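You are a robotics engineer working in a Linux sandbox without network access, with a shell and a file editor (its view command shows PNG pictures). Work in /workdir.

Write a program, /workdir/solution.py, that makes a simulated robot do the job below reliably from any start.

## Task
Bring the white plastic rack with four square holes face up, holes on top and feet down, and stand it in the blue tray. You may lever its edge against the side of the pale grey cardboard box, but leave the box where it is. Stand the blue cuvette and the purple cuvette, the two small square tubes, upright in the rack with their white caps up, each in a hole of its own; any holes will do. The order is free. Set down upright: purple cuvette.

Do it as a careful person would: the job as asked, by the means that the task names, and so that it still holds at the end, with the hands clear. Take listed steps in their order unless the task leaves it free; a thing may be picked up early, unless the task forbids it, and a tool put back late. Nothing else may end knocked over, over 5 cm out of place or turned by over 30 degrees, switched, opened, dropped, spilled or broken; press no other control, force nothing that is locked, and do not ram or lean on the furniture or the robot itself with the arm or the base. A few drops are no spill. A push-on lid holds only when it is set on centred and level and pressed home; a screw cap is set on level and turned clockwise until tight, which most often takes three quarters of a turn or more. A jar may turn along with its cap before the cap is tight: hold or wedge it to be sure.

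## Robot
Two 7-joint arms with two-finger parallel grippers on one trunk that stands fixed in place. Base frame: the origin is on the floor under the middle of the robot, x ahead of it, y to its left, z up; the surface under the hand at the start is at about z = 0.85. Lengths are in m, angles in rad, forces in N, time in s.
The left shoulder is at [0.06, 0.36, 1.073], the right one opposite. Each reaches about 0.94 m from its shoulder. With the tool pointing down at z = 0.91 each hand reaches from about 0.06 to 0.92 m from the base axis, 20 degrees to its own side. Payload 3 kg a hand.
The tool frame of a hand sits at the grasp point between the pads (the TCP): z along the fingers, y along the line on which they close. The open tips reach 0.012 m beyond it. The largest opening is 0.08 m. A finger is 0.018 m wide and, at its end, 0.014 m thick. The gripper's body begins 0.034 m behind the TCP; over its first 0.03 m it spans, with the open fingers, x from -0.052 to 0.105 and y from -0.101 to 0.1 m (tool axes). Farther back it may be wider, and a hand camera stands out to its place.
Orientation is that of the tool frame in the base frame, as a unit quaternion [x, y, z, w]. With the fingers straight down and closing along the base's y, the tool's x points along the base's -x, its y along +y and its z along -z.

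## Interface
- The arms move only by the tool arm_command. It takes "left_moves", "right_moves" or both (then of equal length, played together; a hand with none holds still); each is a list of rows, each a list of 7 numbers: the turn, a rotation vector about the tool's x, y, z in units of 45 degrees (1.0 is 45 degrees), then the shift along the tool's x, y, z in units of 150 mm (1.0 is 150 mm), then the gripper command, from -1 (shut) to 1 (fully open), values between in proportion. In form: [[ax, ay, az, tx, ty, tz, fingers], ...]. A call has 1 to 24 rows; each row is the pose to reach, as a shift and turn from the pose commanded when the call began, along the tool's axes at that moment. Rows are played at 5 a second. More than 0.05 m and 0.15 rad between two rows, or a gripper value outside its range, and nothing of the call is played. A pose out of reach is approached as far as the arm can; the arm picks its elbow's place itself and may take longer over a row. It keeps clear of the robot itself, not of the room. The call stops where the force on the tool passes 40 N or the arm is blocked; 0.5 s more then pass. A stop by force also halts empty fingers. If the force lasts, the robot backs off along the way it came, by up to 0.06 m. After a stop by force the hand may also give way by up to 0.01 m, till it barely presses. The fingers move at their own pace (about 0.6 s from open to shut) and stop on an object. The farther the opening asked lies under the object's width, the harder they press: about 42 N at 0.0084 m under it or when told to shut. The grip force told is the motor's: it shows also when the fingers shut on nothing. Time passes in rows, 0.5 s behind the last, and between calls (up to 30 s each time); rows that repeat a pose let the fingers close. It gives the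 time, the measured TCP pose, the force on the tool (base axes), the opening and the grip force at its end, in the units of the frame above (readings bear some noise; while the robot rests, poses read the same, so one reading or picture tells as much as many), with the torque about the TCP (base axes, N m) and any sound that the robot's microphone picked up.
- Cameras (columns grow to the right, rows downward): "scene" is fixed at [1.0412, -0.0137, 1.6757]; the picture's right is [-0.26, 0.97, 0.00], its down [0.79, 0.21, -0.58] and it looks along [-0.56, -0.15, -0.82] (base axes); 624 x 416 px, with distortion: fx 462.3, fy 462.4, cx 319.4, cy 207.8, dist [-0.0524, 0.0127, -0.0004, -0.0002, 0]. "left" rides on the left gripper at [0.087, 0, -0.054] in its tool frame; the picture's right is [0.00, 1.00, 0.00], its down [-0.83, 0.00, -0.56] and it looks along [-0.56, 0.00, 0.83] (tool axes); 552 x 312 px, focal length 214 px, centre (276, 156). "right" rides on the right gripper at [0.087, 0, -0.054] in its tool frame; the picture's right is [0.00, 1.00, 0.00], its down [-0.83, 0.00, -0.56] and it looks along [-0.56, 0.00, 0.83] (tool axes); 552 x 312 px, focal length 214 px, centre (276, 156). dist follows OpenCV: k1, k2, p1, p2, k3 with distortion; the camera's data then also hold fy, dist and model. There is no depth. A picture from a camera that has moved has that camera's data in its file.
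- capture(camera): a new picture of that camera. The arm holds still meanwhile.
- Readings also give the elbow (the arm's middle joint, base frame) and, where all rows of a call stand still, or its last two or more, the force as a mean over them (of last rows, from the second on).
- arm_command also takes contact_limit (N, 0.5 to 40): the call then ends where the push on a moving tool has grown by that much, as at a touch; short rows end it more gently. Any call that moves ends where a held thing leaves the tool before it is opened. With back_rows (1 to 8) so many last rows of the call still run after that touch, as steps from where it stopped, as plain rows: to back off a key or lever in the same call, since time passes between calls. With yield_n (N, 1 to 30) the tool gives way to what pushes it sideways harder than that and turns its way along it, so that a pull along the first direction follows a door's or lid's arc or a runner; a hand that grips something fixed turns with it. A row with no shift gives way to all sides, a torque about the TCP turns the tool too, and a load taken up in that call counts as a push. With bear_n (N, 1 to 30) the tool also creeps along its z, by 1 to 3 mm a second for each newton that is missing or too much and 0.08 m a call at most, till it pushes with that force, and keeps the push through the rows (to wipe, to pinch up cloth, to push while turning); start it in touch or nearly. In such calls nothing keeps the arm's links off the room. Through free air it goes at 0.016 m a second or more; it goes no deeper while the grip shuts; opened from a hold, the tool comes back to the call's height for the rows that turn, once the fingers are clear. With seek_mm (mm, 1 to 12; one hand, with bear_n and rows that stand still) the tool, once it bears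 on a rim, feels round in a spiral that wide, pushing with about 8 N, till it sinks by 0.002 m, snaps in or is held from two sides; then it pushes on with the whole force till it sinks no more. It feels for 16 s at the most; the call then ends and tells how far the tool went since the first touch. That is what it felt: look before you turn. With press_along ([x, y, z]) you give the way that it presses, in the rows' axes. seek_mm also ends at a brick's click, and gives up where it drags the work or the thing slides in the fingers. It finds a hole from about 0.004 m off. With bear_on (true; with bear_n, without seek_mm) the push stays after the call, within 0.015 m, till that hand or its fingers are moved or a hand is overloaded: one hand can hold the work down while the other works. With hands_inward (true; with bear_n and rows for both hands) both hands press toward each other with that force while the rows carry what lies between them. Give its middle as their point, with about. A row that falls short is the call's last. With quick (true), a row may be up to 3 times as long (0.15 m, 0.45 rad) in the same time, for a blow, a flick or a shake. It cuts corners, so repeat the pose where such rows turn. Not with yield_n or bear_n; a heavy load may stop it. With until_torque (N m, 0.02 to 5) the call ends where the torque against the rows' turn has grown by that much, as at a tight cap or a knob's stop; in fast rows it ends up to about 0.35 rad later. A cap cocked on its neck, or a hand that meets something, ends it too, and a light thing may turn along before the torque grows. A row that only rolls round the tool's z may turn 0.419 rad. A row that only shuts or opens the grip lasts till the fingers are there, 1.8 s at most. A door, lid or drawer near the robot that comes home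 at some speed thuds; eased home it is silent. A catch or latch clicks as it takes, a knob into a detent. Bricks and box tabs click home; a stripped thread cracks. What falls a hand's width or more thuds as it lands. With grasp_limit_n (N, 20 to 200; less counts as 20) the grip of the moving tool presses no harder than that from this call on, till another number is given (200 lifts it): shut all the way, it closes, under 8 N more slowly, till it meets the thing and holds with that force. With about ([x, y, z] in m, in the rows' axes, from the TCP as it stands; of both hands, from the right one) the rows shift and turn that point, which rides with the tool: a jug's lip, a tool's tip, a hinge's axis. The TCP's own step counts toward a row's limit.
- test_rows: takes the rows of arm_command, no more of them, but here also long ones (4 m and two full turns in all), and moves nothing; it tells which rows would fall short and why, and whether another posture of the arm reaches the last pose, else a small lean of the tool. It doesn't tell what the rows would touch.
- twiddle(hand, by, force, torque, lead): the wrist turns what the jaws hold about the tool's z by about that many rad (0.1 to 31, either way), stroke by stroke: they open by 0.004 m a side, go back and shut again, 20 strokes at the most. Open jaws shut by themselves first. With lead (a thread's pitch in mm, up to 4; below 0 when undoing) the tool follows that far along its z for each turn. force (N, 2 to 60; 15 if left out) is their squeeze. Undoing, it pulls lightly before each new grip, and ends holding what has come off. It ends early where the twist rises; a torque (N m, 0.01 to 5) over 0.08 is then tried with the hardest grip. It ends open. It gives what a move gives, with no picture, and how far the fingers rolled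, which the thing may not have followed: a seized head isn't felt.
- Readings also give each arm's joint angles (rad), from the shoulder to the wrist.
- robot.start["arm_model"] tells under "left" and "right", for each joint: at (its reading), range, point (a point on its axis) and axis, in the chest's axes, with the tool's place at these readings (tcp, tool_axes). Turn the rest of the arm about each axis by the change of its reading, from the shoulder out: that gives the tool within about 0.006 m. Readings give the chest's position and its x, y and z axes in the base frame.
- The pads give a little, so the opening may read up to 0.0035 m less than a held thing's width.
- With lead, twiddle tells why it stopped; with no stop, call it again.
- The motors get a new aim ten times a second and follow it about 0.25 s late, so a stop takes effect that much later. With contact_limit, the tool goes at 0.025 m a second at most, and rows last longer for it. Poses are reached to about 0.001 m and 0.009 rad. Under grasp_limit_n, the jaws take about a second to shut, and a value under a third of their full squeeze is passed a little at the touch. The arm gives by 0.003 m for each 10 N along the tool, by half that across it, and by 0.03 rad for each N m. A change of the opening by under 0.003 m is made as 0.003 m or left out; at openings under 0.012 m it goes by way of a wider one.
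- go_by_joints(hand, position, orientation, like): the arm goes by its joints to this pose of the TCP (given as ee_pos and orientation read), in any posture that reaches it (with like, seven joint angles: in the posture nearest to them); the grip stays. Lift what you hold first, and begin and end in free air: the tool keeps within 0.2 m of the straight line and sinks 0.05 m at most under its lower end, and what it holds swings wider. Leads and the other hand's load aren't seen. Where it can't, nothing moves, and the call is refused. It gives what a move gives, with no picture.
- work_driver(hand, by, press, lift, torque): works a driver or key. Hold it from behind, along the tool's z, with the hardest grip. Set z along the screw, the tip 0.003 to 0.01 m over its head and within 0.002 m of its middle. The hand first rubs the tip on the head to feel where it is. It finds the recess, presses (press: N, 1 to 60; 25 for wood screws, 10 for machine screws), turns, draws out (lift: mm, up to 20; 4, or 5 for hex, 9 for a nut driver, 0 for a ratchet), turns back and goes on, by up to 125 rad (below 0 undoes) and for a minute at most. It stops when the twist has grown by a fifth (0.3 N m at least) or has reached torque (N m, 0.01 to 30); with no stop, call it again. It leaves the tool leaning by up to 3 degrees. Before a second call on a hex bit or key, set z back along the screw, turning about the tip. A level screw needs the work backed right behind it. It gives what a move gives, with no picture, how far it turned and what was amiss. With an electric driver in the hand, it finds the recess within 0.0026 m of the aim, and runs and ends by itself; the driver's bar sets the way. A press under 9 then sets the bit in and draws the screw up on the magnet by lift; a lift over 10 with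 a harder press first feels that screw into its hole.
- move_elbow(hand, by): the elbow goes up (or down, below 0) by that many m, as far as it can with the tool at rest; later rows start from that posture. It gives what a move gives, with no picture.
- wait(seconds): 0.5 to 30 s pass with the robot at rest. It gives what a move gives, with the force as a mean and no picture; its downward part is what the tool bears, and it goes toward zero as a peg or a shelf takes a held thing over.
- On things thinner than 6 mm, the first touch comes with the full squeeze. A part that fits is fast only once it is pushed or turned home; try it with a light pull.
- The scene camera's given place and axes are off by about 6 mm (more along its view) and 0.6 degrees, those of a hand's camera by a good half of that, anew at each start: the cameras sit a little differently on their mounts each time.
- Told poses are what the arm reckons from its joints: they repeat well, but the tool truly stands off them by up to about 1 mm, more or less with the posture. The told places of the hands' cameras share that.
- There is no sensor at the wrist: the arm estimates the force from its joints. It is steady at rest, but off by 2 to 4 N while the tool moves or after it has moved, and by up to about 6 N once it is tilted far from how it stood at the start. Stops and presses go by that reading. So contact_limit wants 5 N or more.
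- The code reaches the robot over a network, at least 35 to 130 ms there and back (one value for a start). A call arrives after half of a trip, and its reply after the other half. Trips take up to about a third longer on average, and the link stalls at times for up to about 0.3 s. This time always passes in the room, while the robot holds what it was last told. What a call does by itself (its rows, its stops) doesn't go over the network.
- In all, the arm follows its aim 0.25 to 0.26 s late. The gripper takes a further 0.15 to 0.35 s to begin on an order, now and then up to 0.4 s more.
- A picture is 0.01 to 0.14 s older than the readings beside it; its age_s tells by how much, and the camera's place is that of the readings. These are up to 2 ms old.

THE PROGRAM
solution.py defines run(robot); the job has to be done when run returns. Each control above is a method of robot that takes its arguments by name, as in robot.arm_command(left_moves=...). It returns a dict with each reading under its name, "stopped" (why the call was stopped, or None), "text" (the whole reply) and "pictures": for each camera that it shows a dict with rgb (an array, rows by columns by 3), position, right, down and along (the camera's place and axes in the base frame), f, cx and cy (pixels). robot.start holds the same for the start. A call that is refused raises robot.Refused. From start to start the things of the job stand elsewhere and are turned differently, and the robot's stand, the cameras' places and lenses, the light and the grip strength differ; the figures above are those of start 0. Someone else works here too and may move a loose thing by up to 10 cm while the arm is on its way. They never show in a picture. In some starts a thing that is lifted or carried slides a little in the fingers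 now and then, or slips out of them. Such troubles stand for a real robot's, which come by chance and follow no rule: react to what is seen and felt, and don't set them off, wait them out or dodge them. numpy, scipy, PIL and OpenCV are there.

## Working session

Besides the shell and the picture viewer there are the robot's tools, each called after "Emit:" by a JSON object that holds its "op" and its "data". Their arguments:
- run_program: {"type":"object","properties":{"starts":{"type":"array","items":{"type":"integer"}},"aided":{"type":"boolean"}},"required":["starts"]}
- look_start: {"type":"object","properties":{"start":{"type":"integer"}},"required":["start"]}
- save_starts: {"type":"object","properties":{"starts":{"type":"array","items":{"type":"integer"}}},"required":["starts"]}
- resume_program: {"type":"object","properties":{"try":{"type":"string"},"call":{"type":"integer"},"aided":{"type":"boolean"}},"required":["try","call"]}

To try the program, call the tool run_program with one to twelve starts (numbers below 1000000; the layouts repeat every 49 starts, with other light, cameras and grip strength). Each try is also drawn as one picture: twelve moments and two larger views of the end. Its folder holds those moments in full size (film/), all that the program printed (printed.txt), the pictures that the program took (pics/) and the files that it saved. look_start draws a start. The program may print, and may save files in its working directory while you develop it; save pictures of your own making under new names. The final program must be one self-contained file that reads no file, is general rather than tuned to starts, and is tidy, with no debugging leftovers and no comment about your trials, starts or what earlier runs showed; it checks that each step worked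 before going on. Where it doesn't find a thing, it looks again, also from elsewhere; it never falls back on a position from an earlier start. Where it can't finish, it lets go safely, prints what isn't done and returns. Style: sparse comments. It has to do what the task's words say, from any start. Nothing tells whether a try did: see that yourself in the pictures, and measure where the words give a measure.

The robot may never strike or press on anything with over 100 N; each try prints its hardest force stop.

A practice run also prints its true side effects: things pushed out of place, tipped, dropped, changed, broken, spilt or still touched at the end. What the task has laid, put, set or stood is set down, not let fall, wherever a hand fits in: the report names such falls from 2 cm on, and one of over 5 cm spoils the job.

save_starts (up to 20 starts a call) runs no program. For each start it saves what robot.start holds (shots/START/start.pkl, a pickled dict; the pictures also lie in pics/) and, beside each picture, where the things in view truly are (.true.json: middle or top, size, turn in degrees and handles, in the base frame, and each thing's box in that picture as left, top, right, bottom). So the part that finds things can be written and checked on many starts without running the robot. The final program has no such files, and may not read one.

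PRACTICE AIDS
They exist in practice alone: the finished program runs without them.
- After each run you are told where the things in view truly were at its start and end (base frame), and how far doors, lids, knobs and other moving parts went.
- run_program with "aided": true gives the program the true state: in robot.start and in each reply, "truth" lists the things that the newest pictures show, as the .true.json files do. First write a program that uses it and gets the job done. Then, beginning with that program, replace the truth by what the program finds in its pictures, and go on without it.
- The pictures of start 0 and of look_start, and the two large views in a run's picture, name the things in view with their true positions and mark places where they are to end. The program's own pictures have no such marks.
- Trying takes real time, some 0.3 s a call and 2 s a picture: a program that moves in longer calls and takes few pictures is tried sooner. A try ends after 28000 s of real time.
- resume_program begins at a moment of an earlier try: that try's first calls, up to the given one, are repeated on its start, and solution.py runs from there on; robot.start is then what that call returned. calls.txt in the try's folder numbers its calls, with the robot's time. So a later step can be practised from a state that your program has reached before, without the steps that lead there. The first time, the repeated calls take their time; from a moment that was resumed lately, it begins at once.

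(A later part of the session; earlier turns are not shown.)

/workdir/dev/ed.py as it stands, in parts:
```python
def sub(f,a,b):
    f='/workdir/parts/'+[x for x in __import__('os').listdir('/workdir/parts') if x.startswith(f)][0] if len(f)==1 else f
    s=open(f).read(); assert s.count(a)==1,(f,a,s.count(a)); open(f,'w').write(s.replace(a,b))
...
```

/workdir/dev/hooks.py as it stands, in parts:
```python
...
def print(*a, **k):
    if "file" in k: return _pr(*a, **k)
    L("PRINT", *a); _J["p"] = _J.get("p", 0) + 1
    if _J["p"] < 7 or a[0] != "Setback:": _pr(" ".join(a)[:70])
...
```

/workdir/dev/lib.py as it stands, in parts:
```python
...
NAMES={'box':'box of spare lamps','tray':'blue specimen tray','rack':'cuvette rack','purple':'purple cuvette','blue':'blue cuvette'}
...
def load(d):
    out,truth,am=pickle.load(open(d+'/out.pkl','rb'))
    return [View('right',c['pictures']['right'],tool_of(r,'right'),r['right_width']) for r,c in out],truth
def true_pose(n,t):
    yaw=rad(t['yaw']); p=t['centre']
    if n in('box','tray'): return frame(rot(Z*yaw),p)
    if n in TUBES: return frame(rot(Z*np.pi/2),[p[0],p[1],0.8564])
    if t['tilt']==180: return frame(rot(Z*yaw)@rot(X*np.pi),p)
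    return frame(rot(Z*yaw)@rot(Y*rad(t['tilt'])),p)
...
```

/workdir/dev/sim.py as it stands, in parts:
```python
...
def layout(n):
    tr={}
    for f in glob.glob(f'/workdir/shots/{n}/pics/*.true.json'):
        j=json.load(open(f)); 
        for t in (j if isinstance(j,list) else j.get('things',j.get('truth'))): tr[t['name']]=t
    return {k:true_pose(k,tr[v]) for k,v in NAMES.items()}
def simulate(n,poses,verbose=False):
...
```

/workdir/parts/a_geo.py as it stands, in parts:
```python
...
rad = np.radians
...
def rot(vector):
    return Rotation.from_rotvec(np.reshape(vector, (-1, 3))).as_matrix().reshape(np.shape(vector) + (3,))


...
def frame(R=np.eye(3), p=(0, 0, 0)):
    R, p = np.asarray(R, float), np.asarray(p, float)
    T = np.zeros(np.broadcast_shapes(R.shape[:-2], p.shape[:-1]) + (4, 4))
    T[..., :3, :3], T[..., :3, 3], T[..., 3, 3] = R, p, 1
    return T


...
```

```bash
cd /workdir; sed -n 1,300p parts/g_job.py
```

```text
# ---------------------------------------------------------------- the job

VANTAGES = [[pointing((0.47, -0.17, 1.2)), pointing((0.52, -0.02, 1.2), -50),
             pointing((0.62, -0.36, 1.17), 90), pointing((0.74, -0.17, 1.17), 160)],
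            [pointing((0.6, -0.2, 1.08), 170), pointing((0.48, -0.28, 1.08), 100),
             pointing((0.5, -0.42, 1.1)), pointing((0.42, -0.1, 1.08), -10)],
            [pointing((0.72, -0.02, 1.17), 20), pointing((0.82, -0.1, 1.15), 120),
             pointing((0.8, -0.42, 1.12), 90), pointing((0.68, -0.42, 1.1), 20)]]
HOVER = 0.055
LIFT = {"tray": 0.035, "bench": 0.035, "hole": 0.06, "air": 0.0}
GRIP_FORCE = {"rack": 40, "purple": 28, "blue": 28}
SEEN = 0.5


def yawed(R, angles):
    return rot(np.outer(rad(angles), Z)) @ R


def overlooking(point, yaw, height):
    """The tool at a height over the bench, from where its camera looks at a point aslant."""
    tool = pointing((point[0], point[1], TABLE + height), yaw)
    return shifted(tool, (0.84 * height - 0.042) * tool[:3, 0])


def suits(kind, grips, spare):
    """How well each grip suits a kind of destination."""
    if kind == "hole":
        lean = np.arccos(np.clip(-grips[:, 2, 0], -1, 1))
        return np.where(lean < rad(40 - 14 * spare), -2 * lean - 60 * np.abs(grips[:, 2, 3] - 0.014), -np.inf)
    return np.where((grips[:, 2, 2] > 0.3) | (kind != "air"), 0, -np.inf)


class Job:
    def __init__(self, robot):
        self.scene = Scene()
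        self.hands = Hands(robot, self.scene)
        self.first_view = View("left", robot.start["pictures"]["left"], self.hands.tool("left"), self.hands.width("left"))
        self.near_edge = None
        self.focus = None
        self.aim = None
        self.doubted = {}

    # ------------------------------------------------------------ the state of things

    def hole_of(self, name):
        return self.scene.hole_under(self.scene.pose[name]) if name in self.scene.pose else None

    def seated(self):
        return [name for name in TUBES if self.hole_of(name) is not None]

    def rack_done(self):
        pose = self.scene.pose
        if "rack" not in pose or "tray" not in pose:
            return False
        inside = apply(inv(pose["tray"]) @ pose["rack"], SHAPES["rack"].corners)
        return pose["rack"][2, 2] > np.cos(rad(3)) and (np.abs(inside[:, :2]) < (0.108, 0.068)).all()

    def undone(self):
        return ["rack"] * (not self.rack_done()) + [name for name in TUBES if name not in self.seated()]

    def in_hands(self):
        return [load.name for load in self.hands.held.values()]

    def missing(self):
        return [name for name in SHAPES if name not in self.scene.pose and name not in self.in_hands()]

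    def put(self, name, T):
        """Notes a thing's new pose; cuvettes in the rack go along with it."""
        pose = self.scene.pose
        if name in ("rack", "tray") and name in pose and T[:3, 0] @ pose[name][:3, 0] < 0:
            T = T @ frame(rot(np.pi * Z))
        for rider in self.seated() if name == "rack" else ():
            pose[rider] = T @ inv(pose[name]) @ pose[rider]
        pose[name] = levelled(T) if name in TUBES else T

    # ------------------------------------------------------------ looking

    def picture(self, hand):
        """Takes a picture, measures from it how the hand's load sits, and blanks the load out of it."""
        view, held = self.hands.capture(hand), self.hands.held
        if hand in held:
            fit = self.scene.in_hand(held[hand].name, held[hand].grip, view)
            if fit.share > 0.45:
                held[hand] = held[hand]._replace(grip=fit.pose)
            seen = inv(self.scene.camera(view)) @ view.tool @ held[hand].grip
            view.free = view.without(view.free, SHAPES[held[hand].name].solids, seen, 0.001)
        return view

    def look(self, hand, wanted=None):
        """Measures the wanted thing in a new picture, and follows any other that has been moved."""
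        scene, view = self.scene, self.picture(hand)
        for name in [n for n in SHAPES if n in scene.pose and n not in self.in_hands()]:
            share, count = scene.quality(name, scene.pose[name], [view])
            if name != wanted and (share > 0.25 or count < 40 or name in self.seated()):
                continue
            fit = scene.refit(name, view)
            if fit.share < (SEEN if name == wanted else 0.7) or fit.count < 15:
                fit = scene.seek(name, [view])
                if fit and (fit.share < 0.72 or fit.count < 40 or not scene.is_flat(name, fit.pose)):
                    fit = None
            if fit:
                self.put(name, fit.pose)
            elif name == wanted and norm(self.doubted.get(name, 0) - scene.pose[name][:3, 3]) > 0.005:
                self.doubted[name] = scene.pose[name][:3, 3]
                raise Setback(f"the {name} is not seen where it was", self.doubted[name])

    def identify(self, views):
        """Fits each thing to the views, or searches them for it; the names of those that they show."""
        scene, shown, rough = self.scene, set(), self.near_edge is None
        for name in [n for n in SHAPES if n not in self.in_hands()]:
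            fit = scene.settle(name, scene.pose[name], views) if name in scene.pose else Fit(None, 0, 100)
            if fit.count < 40:
                continue
            if fit.share < 0.7:
                found = scene.seek(name, views)
                if found and found.count >= 60 and found.share > max(0.35 if rough else 0.6, fit.share + 0.08):
                    fit = found
            if fit.share > (0.35 if rough else SEEN):
                self.put(name, fit.pose)
                shown.add(name)
                if rough and name != "tray":
                    scene.calibrate(views)
            elif name not in ("box", "tray"):
                scene.pose.pop(name, None)
        return shown

    def views_from(self, vantages, most):
        """Pictures from the first reachable pose of each vantage."""
        hands, views = self.hands, []
        for again in (False, True):
            if len(views) < 2 and again and "right" not in hands.held:
                hands.park("right", afresh=True)
                views = []
            elif again:
                break
            for poses in vantages:
                if len(views) < most and any(hands.travel("right", pose) for pose in poses):
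                    views.append(self.picture("right"))
        return views

    def views_around(self, point, most=3):
        yaws = (15, 75, 135, 180, -35)
        return self.views_from([[overlooking(point, yaw, h) for h in (0.13, 0.2, 0.3)] for yaw in yaws], most)

    def survey(self):
        """Looks closely at the place in doubt, then from other sides while a thing is missing; the names shown."""
        hands, shown, views = self.hands, set(), []
        if "left" not in hands.held:
            hands.park("left")
        if "right" not in hands.held:
            hands.opening["right"] = OPEN
        for where in [self.focus, VANTAGES[0], "tray", VANTAGES[1], VANTAGES[2]]:
            if isinstance(where, list):
                views = self.views_from([[pose] for pose in where], 4)
            elif isinstance(where, np.ndarray):
                views = self.views_around(where)
            elif where in self.scene.pose:
                views = self.views_around(self.scene.pose[where][:3, 3], 5)
            else:
                continue
            if len(views) < 2:
                continue
            shown |= self.identify(views)
            if self.near_edge is None and not {"box", "tray"} & set(self.missing()):
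                self.calibrate(views)
            if not self.missing() or hands.held:
                break
        if self.near_edge is None:
            raise Setback("not found: " + ", ".join(self.missing()))
        return shown

    def calibrate(self, views):
        """Fits the cameras' mounts, with two close views added, and lays out the room to work in."""
        scene, hands = self.scene, self.hands
        hands.left_bound = max(0.08, scene.pose["tray"][1, 3] + 0.135)
        name = next(n for n in ("purple", "blue", "rack", "tray") if n in scene.pose)
        over = scene.pose[name][:3, 3] * (1, 1, 0) + (TABLE + 0.09) * Z
        scene.calibrate(views + [self.picture("right") for yaw in (130, 20) if hands.travel("right", pointing(over, yaw))])
        scene.calibrate([self.first_view], trust=True)
        self.near_edge = float(np.clip(scene.pose["box"][0, 3] - 0.26, 0.44, 0.6))

    # ------------------------------------------------------------ where things can go

    def on_bench(self, name, turns, height, room, close_to):
        """Poses at the best free spots of the bench, and the liking of each."""
        grid = np.meshgrid(self.near_edge + np.arange(0, 0.2, 0.03), np.arange(-0.43, -0.02, 0.03), [TABLE + 0.01])
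        points = np.stack(grid, -1).reshape(-1, 3)
        things = [(T, SHAPES[n].solids + np.repeat([0, 0.05 * (n == "box")], 3))
                  for n, T in self.scene.pose.items() if n != name]
        space = distances(points, things)
        liking = bonus(space, room + 0.04) * 2 - 2 - 3 * norm(points[:, :2] - close_to[:2])
        best = np.argsort(-np.where(space > room, liking, -np.inf))[:min(10, np.sum(space > room))]
        spots = points[best, None] * (1, 1, 0) + (TABLE + height) * Z
        return frame(turns[None], spots).reshape(-1, 4, 4), np.repeat(liking[best], len(turns))

    def in_tray(self):
        offsets = np.array([(x, y, 0.006) for x in (-0.015, 0, 0.015) for y in (-0.015, 0, 0.015)])
        targets = self.scene.pose["tray"] @ frame(yawed(np.eye(3), (0, 180))[:, None], offsets).reshape(-1, 4, 4)
        targets[:, 2, 3] = TRAY_FLOOR + RACK_TOP
        far = norm(targets[:, :2, 3] - self.hands.arms["right"].points[0, :2])
        from_box = distances(targets[:, :3, 3], [(self.scene.pose["box"], SHAPES["box"].solids)])
        liking = 2 * bonus(from_box, 0.13) - 15 * np.maximum(far - 0.72, 0) - np.tile(12 * norm(offsets[:, :2]), 2)
        tubes = [(T, SHAPES[n].solids) for n, T in self.scene.pose.items() if n in TUBES]
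        space = gaps(targets, SHAPES["rack"].solids, tubes)
        return targets[space > 0.025], liking[space > 0.025]

    def in_holes(self, name):
        taken = [self.hole_of(tube) for tube in self.seated() if tube != name]
        holes = [hole for hole in range(len(HOLES)) if hole not in taken]
        targets = self.scene.pose["rack"] @ SEATS[holes, None] @ frame(rot(np.outer(rad([0, 90, 180, 270]), X)))
        targets = targets.reshape(-1, 4, 4)
        liking = np.repeat([-0.4 * any(abs(hole - t) == 1 for t in taken) for hole in holes], 4)
        liking = liking - 8 * np.maximum(self.near_edge - 0.05 - targets[:, 0, 3], 0)
        loose = [(T, SHAPES[n].solids) for n, T in self.scene.pose.items() if n in TUBES and n != name]
        free = gaps(shifted(targets, 0.01 * Z), SHAPES[name].solids, loose) > 0.003
        return targets[free], liking[free]

    def in_air(self):
        """The rack on end between the arms, with its holes toward the left one."""
        upright = np.array([np.column_stack([s * Z, s * X, Y]) for s in (1, -1)])
        turns = np.concatenate([yawed(R, (-20, 0, 20)) for R in upright])
        points = np.array([(self.near_edge + x, y, z) for x in (-0.04, 0.02) for y in (-0.28, -0.2)
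                           for z in (0.98, 1.02, 1.07)])
        targets = frame(turns[None], points[:, None]).reshape(-1, 4, 4)
        things = self.hands.obstacles("left", ["rack"])[:-1]
        takers = np.array([targets @ frame(R, -R @ PAD) for R in yawed(DOWN, (0, 180))])
        liking = self.hands.rate("left", takers.reshape(-1, 4, 4), 0.05, things).reshape(2, -1).max(0)
        good = np.isfinite(liking) & (gaps(targets, SHAPES["rack"].solids, things) > 0.02)
        return targets[good], (liking - 5 * targets[:, 2, 3])[good]

    def destinations(self, hand, name, T, detour):
        """Where a thing, now at T, may go next, the best first: kind, target poses, liking of each."""
        here, around = T[:3, 3], np.arange(0, 360, 30)
        if name == "rack":
            yield ("tray",) + self.in_tray()
            if detour or T[2, 2] < 0.99:
                yield ("bench",) + self.on_bench(name, yawed(np.eye(3), around), RACK_TOP, 0.09, here)
            if hand == "right":
                yield ("air",) + self.in_air()
            if detour:
                yield ("bench",) + self.on_bench(name, yawed(DOWN, around), RACK_TOP, 0.09, here)
        else:
            if self.rack_done():
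                yield ("hole",) + self.in_holes(name)
            if detour or T[2, 0] < 0.99 or here[2] > TABLE + TUBE_END + 0.002:
                yield ("bench",) + self.on_bench(name, yawed(CAP_UP, around), TUBE_END, 0.05, here)
            if detour:
                turns = np.concatenate([yawed(rot(rad(roll) * X), (90, 135, 180, -90)) for roll in (0, 90, 180, 270)])
                yield ("bench",) + self.on_bench(name, turns, TUBE_SIDE, 0.06, here)

    # ------------------------------------------------------------ planning a transfer

    def grasps(self, hand, name, lengthwise):
        """Possible grasps as tool poses, openings and merits; the fingers close on the thing's sides or ends."""
        T = self.scene.pose[name]
        if name == "rack":
            half, points = 0.016, np.outer([0, -0.017, 0.017, -0.034, 0.034, -0.048, 0.048], X)
            sides, liking = rot(np.outer(rad([0, 180]), X)), -12 * norm(points)
        elif lengthwise:
            half, points = TUBE_END, np.outer([0, -0.003, 0.003, -0.005, 0.005], Y)
            sides, liking = yawed(np.eye(3), (90, -90)), -100 * norm(points)
        else:
            half, points = TUBE_SIDE, np.outer([0.017, 0.02, 0.009, 0, -0.014], X)
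            sides, liking = rot(np.outer(rad([0, 90, 180, 270]), X)), np.array([0, -0.1, -0.1, -0.2, -0.4])
        R = (T[:3, :3] @ sides[:, None] @ rot(np.outer(rad(np.arange(0, 360, 5)), Y))).reshape(-1, 3, 3)
        R = R[R[:, 2, 2] < (0.3 if name in self.in_hands() else -0.3)]
        tools = frame(R[None], apply(T, points)[:, None] - R @ PAD).reshape(-1, 4, 4)
        lowest = apply(tools, corners(finger_blocks(2 * half + 0.016)))[:, :, 2].min(1)
        lift = np.maximum(self.scene.floor(T[:3, 3]) + 0.0012 - lowest, 0)
        askew = np.arccos(np.minimum(np.abs(tools[:, :3, 2] @ T[:3, :3]).max(1), 1))
        tools, liking = shifted(tools, lift[:, None] * Z), np.repeat(liking, len(R)) - 100 * lift - 1.2 * askew
        tools, liking = tools[lift < 0.0075], liking[lift < 0.0075]
        obstacles = self.hands.obstacles(hand)
        openings = 2 * half + np.array([0.018, 0.008])
        merits = np.array([self.hands.rate(hand, tools, opening, obstacles) for opening in openings]) + liking
        good = np.isfinite(merits.max(0))
        return tools[good], openings[merits.argmax(0)][good], merits.max(0)[good]

    def rate_places(self, hand, name, kind, grips, opening, targets, spare):
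        """The merit and the tool's pose for leaving a thing, held in each of the grips, at each target."""
        tools = targets[None] @ inv(grips)[:, None]
        lowest = apply(tools, corners(finger_blocks(opening)))[..., 2].min(-1)
        lift = np.maximum(apply(targets, SHAPES[name].corners)[..., 2].min(-1) + 0.0008 - lowest, 0)
        tools = shifted(tools, np.minimum(lift, 0.005 - 0.004 * spare)[..., None] * Z)
        merits = self.hands.rate(hand, tools.reshape(-1, 4, 4), opening, self.hands.obstacles(hand, [name]), spare)
        return merits.reshape(lift.shape) - 100 * lift + suits(kind, grips, spare)[:, None], tools

    def plan_pick(self, hand, name, detour=False):
        """A grasp from which a thing can be brought a step on: the path to it, its pose and opening, or None."""
        T = self.scene.pose[name]
        for lengthwise in (False, True) if detour and name in TUBES else (False,):
            tools, openings, merits = self.grasps(hand, name, lengthwise)
            for kind, targets, liking in self.destinations(hand, name, T, detour) if len(tools) else ():
                if not len(targets):
                    continue
                grips = inv(tools) @ T
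                height = ((apply(inv(grips), corners(PALM)) @ targets[:, 2, :3].T).min(1) + targets[:, 2, 3]).max(1) - TABLE
                first = np.where(height > 0.004, merits + 2 * bonus(height, 0.02) + suits(kind, grips, 1), -np.inf)
```

```bash
cd /workdir; sed -n 301,600p parts/g_job.py
```

```text
                chosen = np.argsort(-first)[:min(np.isfinite(first).sum(), 4000 // len(targets), 80)]
                if not len(chosen):
                    continue
                total, places = self.rate_places(hand, name, kind, grips[chosen], openings[chosen].max(), targets, 1)
                plan = self.best_transfer(hand, name, kind, tools[chosen], openings[chosen], places,
                                          total + merits[chosen, None] + liking)
                if plan:
                    return plan
        return None

    def best_transfer(self, hand, name, kind, grasps, openings, places, merits):
        """Rehearses pairs of grasp and place, the best first, until one is in reach all the way."""
        hands = self.hands
        for _ in range(14):
            i, j = np.unravel_index(np.argmax(merits), merits.shape)
            if not np.isfinite(merits[i, j]):
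                break
            load, place = Load(name, inv(grasps[i]) @ self.scene.pose[name], openings[i]), places[i, j]
            pick = np.array([backed(grasps[i], HOVER / 2), grasps[i], self.lifted(hand, grasps[i], load)])
            alike = near(grasps[i], grasps, 1, rad(8))
            there = hands.route(hand, hands.tool(hand), hands.joints(hand), backed(grasps[i], HOVER), pick,
                                hands.bulk(hand, load.opening), hands.obstacles(hand))
            if not there or not hands.in_reach(hand, np.concatenate([there[0], pick])):
                merits[alike] = -np.inf
            elif hands.route(hand, pick[-1], there[1], shifted(place, LIFT[kind] * Z), np.array([place, backed(place, HOVER)]),
                             hands.bulk(hand, load.opening, load), hands.obstacles(hand, [name])):
                return there[0], grasps[i], load.opening
            else:
                merits[alike] -= 2 * near(place, places[alike], 1, rad(20))
                merits[i, j] = -np.inf
        return None

    def lifted(self, hand, tool, load):
        """The tool raised from a grasp, and a little aside if that takes its load off a neighbour."""
        poses = shifted(tool, 0.035 * Z + 0.008 * np.array([0 * X, X, -X, Y, -Y]))
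        room = gaps(poses @ load.grip, SHAPES[load.name].solids, self.hands.obstacles(hand, [load.name]))
        return poses[np.argmax(np.minimum(room, 0.008))]

    def plan_place(self, hand):
        """Where the hand's load goes next: kind, the thing's pose there and the path to a point over it."""
        hands = self.hands
        load, tool = hands.held[hand], hands.tool(hand)
        for kind, targets, liking in self.destinations(hand, load.name, tool @ load.grip, True):
            if not len(targets):
                continue
            merits, places = (a[0] for a in self.rate_places(hand, load.name, kind, load.grip[None], load.opening, targets, 0))
            overs = shifted(places, LIFT[kind] * Z)
            merits += liking - 0.15 * norm(change(tool, overs)[:, 3:]) + 1.5 * near(tool, overs, 0.012, 0.25)
            for _ in range(12):
                j = np.argmax(merits)
                if not np.isfinite(merits[j]):
                    break
                path = hands.way_to(hand, overs[j], np.array([places[j], backed(places[j], HOVER)]))
                if path is not None:
                    return kind, targets[j], path
                merits -= 2 * near(places[j], places, 1, rad(20))
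                merits[j] = -np.inf
        raise Setback(f"no place for the {load.name} is in reach")

    # ------------------------------------------------------------ acting

    def close_on(self, hand, name, grasp):
        """Moves in along the fingers and shuts them on a thing."""
        hands, opening = self.hands, self.hands.opening[hand]
        hands.trim(hand, backed(grasp, HOVER), 0.0015)
        hands.approach(hand, grasp)
        hands.set_fingers(hand, 0, grasp_limit_n=GRIP_FORCE[name])
        grip = inv(hands.tool(hand)) @ self.scene.pose[name]
        axis = grip[:3, np.argmax(np.abs(grip[1, :3]))]
        grip = frame(swing(axis * np.sign(axis[1]), Y) @ grip[:3, :3], grip[:3, 3] * (1, 0, 1))
        if abs(hands.width(hand) - thickness(name, grip)) > 0.0035:
            hands.set_fingers(hand, opening)
            raise Setback(f"the fingers did not close on the {name}")
        del self.scene.pose[name]
        hands.held[hand] = Load(name, grip, opening)

    def fetch(self, hand, name, detour):
        """Picks a thing up, if it can be brought on from there; whether it did."""
        hands = self.hands
        for _ in range(4):
            plan = self.plan_pick(hand, name, detour)
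            if not plan:
                break
            path, self.aim, hands.opening[hand] = plan
            planned = self.scene.pose[name]
            hands.go(hand, path)
            self.look(hand, name)
            grasp = self.scene.pose[name] @ inv(planned) @ self.aim
            merit = hands.rate(hand, shifted(grasp, 0.001 * Z)[None], hands.opening[hand], hands.obstacles(hand), 0)
            if near(planned, self.scene.pose[name], 0.005, 0.1) and np.isfinite(merit[0]):
                self.close_on(hand, name, grasp)
                hands.slide(hand, self.lifted(hand, hands.tool(hand), hands.held[hand]), 0.008)
                self.picture(hand)
                return True
        return False

    def deliver(self, hand):
        """Takes the hand's load over its next place, looks again until both agree, and leaves it there."""
        hands, pose = self.hands, self.scene.pose
        for _ in range(6):
            kind, target, path = self.plan_place(hand)
            self.aim = shifted(path[-1], -LIFT[kind] * Z)
            hands.go(hand, path)
            if kind == "air":
                return self.hand_over()
            base = {"tray": "tray", "hole": "rack"}.get(kind)
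            before = pose[base] if base else None
            self.look(hand, base)
            if base:
                target = pose[base] @ inv(before) @ target
            if near(self.aim, target @ inv(hands.held[hand].grip), 0.007, 0.07):
                return self.insert(hand, target) if kind == "hole" else self.set_down(hand, target)
        raise Setback(f"the {hands.held[hand].name} does not come to rest over its place")

    def lower(self, hand, place, beyond):
        """Sinks to a pose and beyond it until the load touches; how far above the pose it ended."""
        self.hands.slide(hand, shifted(place, -beyond * Z), 0.0012, contact_limit=6)
        return self.hands.tool(hand)[2, 3] - place[2, 3]

    def let_go(self, hand, T):
        hands = self.hands
        load = hands.held.pop(hand)
        self.put(load.name, T)
        hands.set_fingers(hand, load.opening)
        hands.slide(hand, backed(hands.tool(hand), HOVER), 0.012)

    def set_down(self, hand, target):
        hands, name = self.hands, self.hands.held[hand].name
        leeway = 0.011 if name in TUBES else 0.005
        for _ in range(4):
            place = target @ inv(hands.held[hand].grip)
            hands.approach(hand, shifted(place, (leeway + 0.004) * Z))
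            self.picture(hand)
            if near(place, target @ inv(hands.held[hand].grip), 0.003, 0.035):
                if self.lower(hand, place, leeway) > leeway:
                    break
                self.let_go(hand, target)
                return self.look(hand, name)
        raise Setback(f"the {name} does not come down on its place")

    def insert(self, hand, target):
        """Lines the cuvette up with its hole by sight, just over the rack, and sinks it in by feel."""
        hands, pose, name = self.hands, self.scene.pose, self.hands.held[hand].name
        in_rack, depth = inv(pose["rack"]) @ target, RACK_TOP - HOLE_FLOOR
        for aside in ((0, 0), (0, 0), (1, 0), (-1, 0), (0, 1), (0, -1)):
            for attempt in range(4):
                place = pose["rack"] @ in_rack @ inv(hands.held[hand].grip)
                place = shifted(place, 0.0015 * place[:3, :2] @ aside * (1, 1, 0))
                over = shifted(place, (depth + 0.005) * Z)
                if not near(self.aim, place, 0.015, 0.2):
                    raise Setback(f"the {name} is no longer over its hole")
                if attempt and near(hands.tool(hand), over, 0.0012, 0.025):
                    break
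                hands.approach(hand, over)
                self.look(hand, "rack")
            hands.trim(hand, over, 0.0004)
            if self.lower(hand, place, 0.004) < 0.006:
                self.let_go(hand, pose["rack"] @ in_rack)
                self.focus = pose["rack"][:3, 3]
                return
            hands.slide(hand, over, 0.004)
        raise Setback(f"the {name} does not go into its hole")

    def hand_over(self):
        """The left hand takes the rack from the right one, from the side of the holes."""
        hands, pose = self.hands, self.scene.pose
        try:
            for _ in range(3):
                self.picture("right")
                planned = pose["rack"] = hands.tool("right") @ hands.held["right"].grip
                plan = self.plan_pick("left", "rack")
                if not plan:
                    break
                path, grasp, hands.opening["left"] = plan
                hands.go("left", path)
                self.picture("right")
                if near(planned, hands.tool("right") @ hands.held["right"].grip, 0.004, 0.08):
                    self.close_on("left", "rack", grasp)
                    break
        finally:
            pose.pop("rack", None)
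        if "left" not in hands.held:
            raise Setback("the left hand cannot take the rack")
        hands.set_fingers("right", hands.held.pop("right").opening)
        hands.slide("right", backed(hands.tool("right"), HOVER), 0.012)
        hands.park("right")
        self.picture("left")

    def pick_up_next(self):
        """Picks up the rack, or a cuvette that stands, or one that lies; a detour only if nothing else helps."""
        hands, pose = self.hands, self.scene.pose
        names = [name for name in self.undone() if name in pose]
        if "rack" in names and self.seated():
            names = self.seated()
        names.sort(key=lambda name: (name != "rack", pose[name][2, 0] < 0.9, -pose[name][1, 3]))
        if not names:
            raise Setback("not found: " + ", ".join(self.missing()))
        hands.park("left")
        if any(self.fetch("right", name, False) for name in names):
            return
        for hand, detour in (("right", False), ("right", True), ("left", False), ("left", True)):
            hands.park("right", afresh=True)
            if any(self.fetch(hand, name, detour) for name in names):
                return
        raise Setback("nothing can be grasped", pose[names[0]][:3, 3])

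    def withdraw(self):
        """After a setback, takes empty fingers back the way they came and lifts the hands off the things."""
        hands = self.hands
        for hand in PARKED:
            tool = hands.tool(hand)
            if hand not in hands.held and not near(tool, PARKED[hand], 0.02, 0.05):
                hands.slide(hand, backed(tool, 0.04), 0.01)
            hands.rise(hand, min(hands.tool(hand)[2, 3] + 0.04, TABLE + 0.11))

    def give_up(self):
        """Puts down what is held, on free bench if it can be reached, and takes the hands away."""
        hands = self.hands
        for hand in list(hands.held):
            load = hands.held[hand]
            T = hands.tool(hand) @ load.grip
            for spot in self.on_bench(load.name, T[None, :3, :3], T[2, 3] - TABLE, 0.08, T[:3, 3])[0]:
                if hands.travel(hand, spot @ inv(load.grip)):
                    break
            hands.slide(hand, shifted(hands.tool(hand), (TABLE - T[2, 3]) * Z), 0.004, contact_limit=6)
            self.let_go(hand, hands.tool(hand) @ load.grip)
        for hand in PARKED:
            hands.park(hand)

    def work(self):
        """Surveys, picks up and delivers until the pictures show the job done; whether they did."""
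        hands, patience, sure, shaken = self.hands, 20, False, False
        for _ in range(200):
            try:
                if shaken:
                    shaken = False
                    self.withdraw()
                if not sure or self.focus is not None:
                    shown, sure, self.focus = self.survey(), True, None
                    if not self.undone() and shown >= {"rack", *TUBES}:
                        hands.park("right")
                        return True
                elif hands.held:
                    self.deliver(next(iter(hands.held)))
                elif self.undone():
                    self.pick_up_next()
                else:
                    raise Setback("the cuvettes have not been seen in the rack", self.scene.pose["rack"][:3, 3])
            except Setback as setback:
                print("Setback:", setback.reason)
                if not isinstance(setback, Slip):
                    patience -= 1
                    hands.shunned += [] if self.aim is None else [self.aim]
                self.focus = self.aim[:3, 3] if setback.where is None and self.aim is not None else setback.where
                self.aim, sure, shaken = None, False, True
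                if not patience:
                    break
        return False


def run(robot):
    job = Job(robot)
    job.hands.rise("left", 1.3)
    if job.work():
        print("Done: the rack stands in the tray with both cuvettes in it.")
        return
    print("Not done:", ", ".join(job.undone()) or "the last check")
    for _ in range(3):
        try:
            return job.give_up()
        except Setback as setback:
            print("Setback:", setback.reason)
```

```bash
cd /workdir; cat dev/lib.py dev/hooks.py dev/show.py dev/ed.py; ls shots/6/pics; python3 -c "
import json,glob
for f in sorted(glob.glob('shots/6/pics/*.true.json')):
    j=json.load(open(f)); print(f, type(j)); print(json.dumps(j)[:900])
"
```

```text
import sys,glob,pickle,os
src=''.join(open(f).read() for f in sorted(glob.glob('/workdir/parts/*.py')))
exec(compile(src,'/tmp/all.py','exec'),globals()); open('/tmp/all.py','w').write(src)
NAMES={'box':'box of spare lamps','tray':'blue specimen tray','rack':'cuvette rack','purple':'purple cuvette','blue':'blue cuvette'}
def tool_of(r,h): return frame(Rotation.from_quat(r[h+'_orientation']).as_matrix(),r[h+'_ee_pos'])
def load(d):
    out,truth,am=pickle.load(open(d+'/out.pkl','rb'))
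    return [View('right',c['pictures']['right'],tool_of(r,'right'),r['right_width']) for r,c in out],truth
def true_pose(n,t):
    yaw=rad(t['yaw']); p=t['centre']
    if n in('box','tray'): return frame(rot(Z*yaw),p)
    if n in TUBES: return frame(rot(Z*np.pi/2),[p[0],p[1],0.8564])
    if t['tilt']==180: return frame(rot(Z*yaw)@rot(X*np.pi),p)
    return frame(rot(Z*yaw)@rot(Y*rad(t['tilt'])),p)
def draw(view,cam,things,S=2,found=False):
    im=cv2.resize(view.rgb[:,:,::-1].astype(np.uint8),None,fx=S,fy=S,interpolation=cv2.INTER_CUBIC)
    for n,T in things.items():
        sh=SHAPES[n]; M=inv(cam)@T
        m=view.match(sh,M,[(SHAPES[o],inv(cam)@U) for o,U in things.items() if o!=n],2)
        r,pts,_=view.misses(sh,M,m)
        for u,rr,s in zip(view.pixels(pts),r,m[3]):
            cv2.circle(im,tuple(int(round(a*16)) for a in (u+0.5)*S-0.5),int(16*max(1,S/3)),(0,200,0) if abs(rr)<1.2 and s>0.2 else (0,0,255),-1,cv2.LINE_AA,4)
    return im


# ================================================================ development hooks
import pickle as _pk, time as _tm, traceback as _tb
_log = open("log.txt", "w"); _dump = []; _J = {}
np.set_printoptions(precision=1, suppress=True, linewidth=220)
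def L(*a):
    j = _J.get("job"); print("%6.1f c%03d" % (j.hands.now["t"] if j else 0, _J.get("n", 0)), *a, file=_log, flush=True)
_pr = print
def P(T): return "(%.1f %.1f %.1f|x %.2f %.2f %.2f z %.2f %.2f %.2f)" % (*(T[:3, 3] * 1000), *T[:3, 0], *T[:3, 2])
def D(A, B):
    d = change(A, B); return "d%s r%s" % (d[:3] * 1000, np.degrees(d[3:]))
_N = {'box': 'box of spare lamps', 'tray': 'blue specimen tray', 'rack': 'cuvette rack', 'purple': 'purple cuvette', 'blue': 'blue cuvette'}
def TR(name, T):
    t = _J.get("truth", {}).get(_N[name])
    return " ERR%s tilt%s" % ((T[:3, 3] - t["centre"]) * 1000, t["tilt"]) if t else ""
class _Robot:
    def __init__(s, r): s.r = r; s.start = r.start; s.Refused = r.Refused
    def __getattr__(s, k):
        def f(**kw):
            _J["n"] = _J.get("n", 0) + 1
            try: o = getattr(s.r, k)(**kw)
            except s.r.Refused as e: L("REFUSED", k, e); raise
            if k == "capture": _J["truth"] = {t["name"]: t for t in o.get("truth", [])}
            elif k == "test_rows":
                if "short" in o["text"]: L("  test:", o["text"][:160])
            else:
                h = "left" if "left_moves" in kw or kw.get("hand") == "left" else "right"
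                ex = {a: b for a, b in kw.items() if "moves" not in a and k == "arm_command"}
                extra = [l for l in o["text"].split("\n") if not l.startswith(("t:", "left_", "right_", "chest", "right joints", "left joints"))]
                if ex or o["stopped"] or extra or k != "arm_command":
                    L("  ", k, h, ex, "z%.4f" % o[h + "_ee_pos"][2], "w%.4f" % o[h + "_width"], o[h + "_finger_force"], o[h + "_ft_force"], extra)
            return o
        return f
def _wrap(cls, k, show):
    g = getattr(cls, k)
    def f(s, *a, **kw):
        t = _tm.process_time(); o = g(s, *a, **kw); m = show(s, o, *a, **kw)
        if m: L(k, m, "[%.1fs]" % (_tm.process_time() - t) if _tm.process_time() - t > 1 else "")
        return o
    setattr(cls, k, f)
def _cap(s, o, hand):
    _dump.append(dict(n=_J["n"], hand=hand, rgb=o.rgb.astype(np.uint8), told=o.told, tool=o.tool, width=s.width(hand), pose=dict(s.scene.pose), held={h: tuple(l) for h, l in s.held.items()}, mount=dict(s.scene.mount), q={h: s.joints(h) for h in PARKED}, truth=_J.get("truth")))
_wrap(Hands, "capture", _cap)
_wrap(Scene, "seek", lambda s, o, n, v: f"{n} {len(v)}v " + (f"{P(o[0])} q{o[1]:.2f}/{o[2]}" + TR(n, o[0]) if o else "none"))
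_wrap(Scene, "refit", lambda s, o, n, v: f"{n} {D(s.pose[n], o[0])} q{o[1]:.2f}/{o[2]}" + TR(n, o[0]) if o[2] > 15 else None)
_wrap(Scene, "in_hand", lambda s, o, n, g, v: f"{n} {P(o[0])} {D(g, o[0])} q{o[1]:.2f}/{o[2]}" + TR(n, v.tool @ o[0]))
_wrap(Job, "identify", lambda s, o, v: f"{len(v)}v missing {s.missing()} " + " ".join("%s:%.2f/%d" % (n, *s.scene.quality(n, T, v)) + (TR(n, T) if n in TUBES or n == "rack" else "") for n, T in s.scene.pose.items()) + f" undone {s.undone()}")
_wrap(Job, "calibrate", lambda s, o, v: " ".join(str(change(np.eye(4), m) * 1000) for m in s.scene.mount.values()))
_wrap(Job, "plan_pick", lambda s, o, h, n, d=False: f"{h} {n} {'detour ' * d}at {P(s.scene.pose[n])} " + (f"tool {P(o[1])} grip {P(inv(o[1]) @ s.scene.pose[n])} open {o[2]:.3f}" if o else "NONE"))
_wrap(Job, "plan_place", lambda s, o, h: f"{h} {o[0]} {P(o[1])} tool {P(o[2][-1])} top {o[2][:, 2, 3].max():.3f}")
_wrap(Job, "lower", lambda s, o, h, p, b: "%.1f" % (o * 1000))
_wrap(Hands, "way_to", lambda s, o, h, g, *a, **k: f"NONE {P(g)} q{s.joints(h)}" if o is None else None)
def print(*a, **k):
    if "file" in k: return _pr(*a, **k)
    L("PRINT", *a); _J["p"] = _J.get("p", 0) + 1
    if _J["p"] < 7 or a[0] != "Setback:": _pr(" ".join(a)[:70])
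_run = run; _init = Job.__init__
def _i(s, r): _init(s, r); _J["job"] = s
Job.__init__ = _i
def run(robot):
    try: _run(_Robot(robot))
    except Exception: L(_tb.format_exc()); _pr(_tb.format_exc()[-600:])
    _pk.dump((_dump, robot.start["arm_model"]), open("dump.pkl", "wb"))
# show.py out run n[,x0,y0,x1,y1,scale] ... : pictures of a run by call number, with the believed poses drawn
exec(open('/workdir/dev/lib.py').read())
def views_of(run):
    dump,am=pickle.load(open(f'/workdir/runs/{run}/dump.pkl','rb')); return {d['n']:d for d in dump},am
def view_of(d):
    t=d['told']; return View(d['hand'],dict(rgb=d['rgb'],right=t[:3,0],down=t[:3,1],along=t[:3,2],position=t[:3,3],f=d.get('f',214.0),cx=276,cy=156),d['tool'],d['width'])
if __name__=='__main__':
    out=sys.argv[1]; ims=[]; cols=int(sys.argv[2]); run=None
    for a in sys.argv[3:]:
        if 'start' in a: run=a; D,_=views_of(run); continue
        mark=a.endswith('m'); p=[float(x) for x in a.rstrip('m').split(',')]; d=D[int(p[0])]; S=int(p[5]) if len(p)>5 else 1
        v=view_of(d); th=dict(d['pose']); 
        if d['hand'] in d['held']: n,g=d['held'][d['hand']][:2]; th[n]=d['tool']@g
        im=draw(v,v.told@d['mount'][d['hand']],th if mark else {},S)
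        if len(p)>1: im=im[int(p[2])*S:int(p[4])*S,int(p[1])*S:int(p[3])*S]
        im=im.copy(); cv2.putText(im,f"{run[4:]} {int(p[0])}",(2,12),0,0.45,(0,255,255),1); ims.append(im)
    h=max(i.shape[0] for i in ims); w=max(i.shape[1] for i in ims); rows=-(-len(ims)//cols)
    M=np.zeros((rows*h,cols*w,3),np.uint8)
    for k,i in enumerate(ims): M[k//cols*h:k//cols*h+i.shape[0],k%cols*w:k%cols*w+i.shape[1]]=i
    cv2.imwrite(out,M)
def sub(f,a,b):
    f='/workdir/parts/'+[x for x in __import__('os').listdir('/workdir/parts') if x.startswith(f)][0] if len(f)==1 else f
    s=open(f).read(); assert s.count(a)==1,(f,a,s.count(a)); open(f,'w').write(s.replace(a,b))
def between(f,a,b,new):
    f='/workdir/parts/'+[x for x in __import__('os').listdir('/workdir/parts') if x.startswith(f)][0] if len(f)==1 else f
    s=open(f).read(); assert s.count(a)==1,(a,s.count(a)); i=s.index(a); j=s.index(b,i+1) if b else len(s); open(f,'w').write(s[:i]+new+s[j:])
000_left.json
000_left.png
000_left.true.json
000_right.json
000_right.png
000_right.true.json
000_scene.json
000_scene.png
000_scene.true.json
shots/6/pics/000_left.true.json <class 'dict'>
{"time_s": 0.0, "things": [{"name": "cuvette rack", "centre": [0.698, -0.2, 0.923], "size": [0.152, 0.072, 0.02], "yaw": 180.0, "tilt": 65, "foot_top_z": [0.85, 0.996], "box": [142, 267, 175, 298]}, {"name": "coupon tray", "top": [0.729, 0.003, 0.854], "size": [0.214, 0.134], "yaw": 165.0}, {"name": "blue cuvette", "centre": [0.51, -0.124, 0.856], "size": [0.013, 0.013, 0.052], "yaw": -180.0, "tilt": 89, "foot_top_z": [0.849, 0.863], "box": [175, 167, 205, 176]}, {"name": "purple cuvette", "centre": [0.53, -0.244, 0.856], "size": [0.013, 0.013, 0.052], "yaw": -180.0, "tilt": 89, "foot_top_z": [0.849, 0.863], "box": [118, 175, 148, 183]}]}
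shots/6/pics/000_right.true.json <class 'dict'>
{"time_s": 0.0, "things": [{"name": "cuvette rack", "centre": [0.698, -0.2, 0.923], "size": [0.152, 0.072, 0.02], "yaw": 180.0, "tilt": 65, "foot_top_z": [0.85, 0.996], "box": [372, 156, 431, 230]}, {"name": "coupon tray", "top": [0.729, 0.003, 0.854], "size": [0.214, 0.134], "yaw": 165.0}, {"name": "blue cuvette", "centre": [0.51, -0.124, 0.856], "size": [0.013, 0.013, 0.052], "yaw": -180.0, "tilt": 89, "foot_top_z": [0.849, 0.863], "box": [442, 76, 481, 86]}, {"name": "purple cuvette", "centre": [0.53, -0.244, 0.856], "size": [0.013, 0.013, 0.052], "yaw": -180.0, "tilt": 89, "foot_top_z": [0.849, 0.863], "box": [371, 88, 405, 97]}]}
shots/6/pics/000_scene.true.json <class 'dict'>
{"time_s": 0.0, "things": [{"name": "cuvette rack", "centre": [0.698, -0.2, 0.923], "size": [0.152, 0.072, 0.02], "yaw": 180.0, "tilt": 65, "foot_top_z": [0.85, 0.996], "box": [229, 316, 276, 344]}, {"name": "coupon tray", "top": [0.729, 0.003, 0.854], "size": [0.214, 0.134], "yaw": 165.0}, {"name": "blue cuvette", "centre": [0.51, -0.124, 0.856], "size": [0.013, 0.013, 0.052], "yaw": -180.0, "tilt": 89, "foot_top_z": [0.849, 0.863], "box": [240, 245, 267, 263]}, {"name": "purple cuvette", "centre": [0.53, -0.244, 0.856], "size": [0.013, 0.013, 0.052], "yaw": -180.0, "tilt": 89, "foot_top_z": [0.849, 0.863], "box": [185, 275, 213, 293]}]}
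```

```bash
cd /workdir; cat > /tmp/e.py <<'E'
exec(open('dev/ed.py').read())
sub('/workdir/dev/sim.py',"    return {k:true_pose(k,tr[v]) for k,v in NAMES.items()}",
"""    o={k:true_pose(k,tr[NAMES[k]]) for k in ('rack','purple','blue')}
    t=tr['coupon tray']; o['tray']=frame(rot(Z*rad(t['yaw'])),np.array(t['top'])+0.004*Z)
    o['box']=frame(rot(-Z*np.pi/2),(o['blue'][0,3]+0.29,o['blue'][1,3]-0.076,0.91))
    return o""")
E
python3 /tmp/e.py; export OMP_NUM_THREADS=1; time python3 dev/sim.py 6; python3 - <<'E'
import json
for n in (7,11,13,23,26,37,38,41):
    j=json.load(open(f'/workdir/shots/{n}/pics/000_scene.true.json'))
    print(n,[(t['name'][:6],t.get('centre',t.get('top')),t['yaw'],t.get('tilt')) for t in j['things']])
E
```

```text
grasp right rack (694 -200 926|x 0.64 -0.00 0.77 z 0.77 -0.00 -0.64) grip (0 0 5|x -0.97 0.00 0.26 z -0.26 -0.00 -0.97)
place tray (711 -8 864|x 0.97 -0.26 0.00 z 0.00 0.00 1.00) tool (709 -7 904|x -0.93 0.25 -0.26 z 0.25 -0.07 -0.97) top 1.0312139378937442
grasp right blue (510 -102 866|x 0.00 0.91 -0.42 z 0.00 -0.42 -0.91) grip (-16 0 18|x 0.91 0.00 -0.42 z -0.42 0.00 -0.91)
place bench (540 -100 876|x 0.00 0.00 1.00 z -0.00 -1.00 0.00) tool (540 -109 933|x 0.00 0.42 0.91 z 0.00 0.91 -0.42) top 0.9631130913087032
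grasp right blue (540 -100 890|x 1.00 -0.00 -0.00 z -0.00 -0.00 -1.00) grip (0 0 14|x -0.00 0.00 -1.00 z 0.00 1.00 -0.00)
place hole (694 -3 883|x 0.00 -0.00 1.00 z -0.26 -0.97 0.00) tool (694 -3 957|x 0.97 -0.26 0.00 z 0.00 -0.00 -1.00) top 0.9570000000000078
grasp right purple (530 -222 866|x 0.00 0.91 -0.42 z 0.00 -0.42 -0.91) grip (-16 -0 18|x 0.91 0.00 -0.42 z -0.42 0.00 -0.91)
place bench (540 -250 876|x 0.00 0.00 1.00 z -0.00 -1.00 0.00) tool (540 -259 933|x 0.00 0.42 0.91 z 0.00 0.91 -0.42) top 0.9631130913087038
grasp right purple (540 -250 890|x -1.00 0.00 -0.00 z 0.00 -0.00 -1.00) grip (0 0 14|x -0.00 0.00 -1.00 z -0.00 -1.00 0.00)
place hole (661 6 883|x 0.00 -0.00 1.00 z -0.26 -0.97 0.00) tool (661 6 957|x -0.97 0.26 -0.00 z 0.00 -0.00 -1.00) top 0.9570000000000138
6 True r:rack >tray r:blue >bench r:blue >hole v3 r:purple >bench r:purple >hole v3 4s
real	0m3.892s
user	0m3.786s
sys	0m0.057s
Traceback (most recent call last):
  File "<stdin>", line 4, in <module>
KeyError: 'yaw'
```

```bash
cd /workdir; export OMP_NUM_THREADS=1; (python3 dev/sim.py $(seq 0 2 48) > /tmp/a.txt 2>&1 & python3 dev/sim.py $(seq 1 2 47) > /tmp/b.txt 2>&1; wait); cat /tmp/a.txt /tmp/b.txt | sort -n | sed 's/r:blue >bench r:blue >hole v3/B/; s/r:purple >bench r:purple >hole v3/P/' | cut -c1-200
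```

```text
0 True r:rack >tray B P 4s
1 True r:rack >tray B P 4s
2 True r:rack >tray B P 4s
3 True r:rack >tray B P 4s
4 True r:rack >tray B P 5s
5 True r:rack >tray B P 5s
6 True r:rack >tray B P 3s
7 True r:rack >air l:rack >tray P r:blue >benchF B 5s
8 True r:rack >tray B P 4s
9 True r:rack !the hand falls short of i v3 r:rack >tray B P 4s
10 True r:rack >tray B P 4s
11 True r:rack >air l:rack >tray P B 5s
12 True r:rack >tray B P 4s
13 False r:purple >bench r:purple >bench r:purple >bench r:purple >bench r:purple >bench r:purple >bench r:purple >bench r:purple >bench r:purple >bench r:purple >bench r:purple >bench r:purple >bench
14 True r:rack >tray B P 4s
15 True r:rack >tray B P 4s
16 True r:rack >tray r:blue >bench r:blue >hole v2 r:purple >bench r:purple >hole v2 4s
17 True r:rack >tray B P 4s
18 True r:rack >tray B P 4s
19 True r:rack >tray B P 4s
20 True r:rack >tray B P 3s
21 True r:rack >tray P r:blue >benchF B 4s
22 True r:rack >tray B P 4s
23 True r:rack >tray B r:purple >benchF P 5s
24 True r:rack >tray B P 4s
25 True r:rack >tray B P 4s
26 True r:rack >air l:rack >tray B r:purple >benchF P 7s
27 True r:rack >tray B P 4s
28 True r:rack >tray B P 4s
29 True r:rack >tray B P 3s
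30 True r:rack >tray B P 4s
31 True r:rack >tray B r:purple >bench r:purple >hole v2 4s
32 True r:rack >tray r:blue >bench r:blue >hole v2 r:purple >bench r:purple >hole v2 4s
33 True r:rack >tray B P 3s
34 True r:rack >tray B P 4s
35 True r:rack >tray B P 4s
36 True r:rack >tray B P 4s
37 True r:rack >tray B P 4s
38 False r:purple >bench r:purple >bench r:purple >bench r:purple >bench r:purple >bench r:purple >bench r:purple >bench r:purple >bench r:purple >bench r:purple >bench r:purple >bench r:purple >bench
39 True r:rack >tray B P 3s
40 True r:rack >tray B P 3s
41 True r:rack >air l:rack >tray B P 4s
42 True r:rack >tray B P 3s
43 True r:rack >tray B P 3s
44 True r:rack >tray B P 4s
45 True r:rack >tray B P 4s
46 True r:rack >tray B P 4s
47 True r:rack >tray B P 4s
48 True r:rack >tray B P 4s
```

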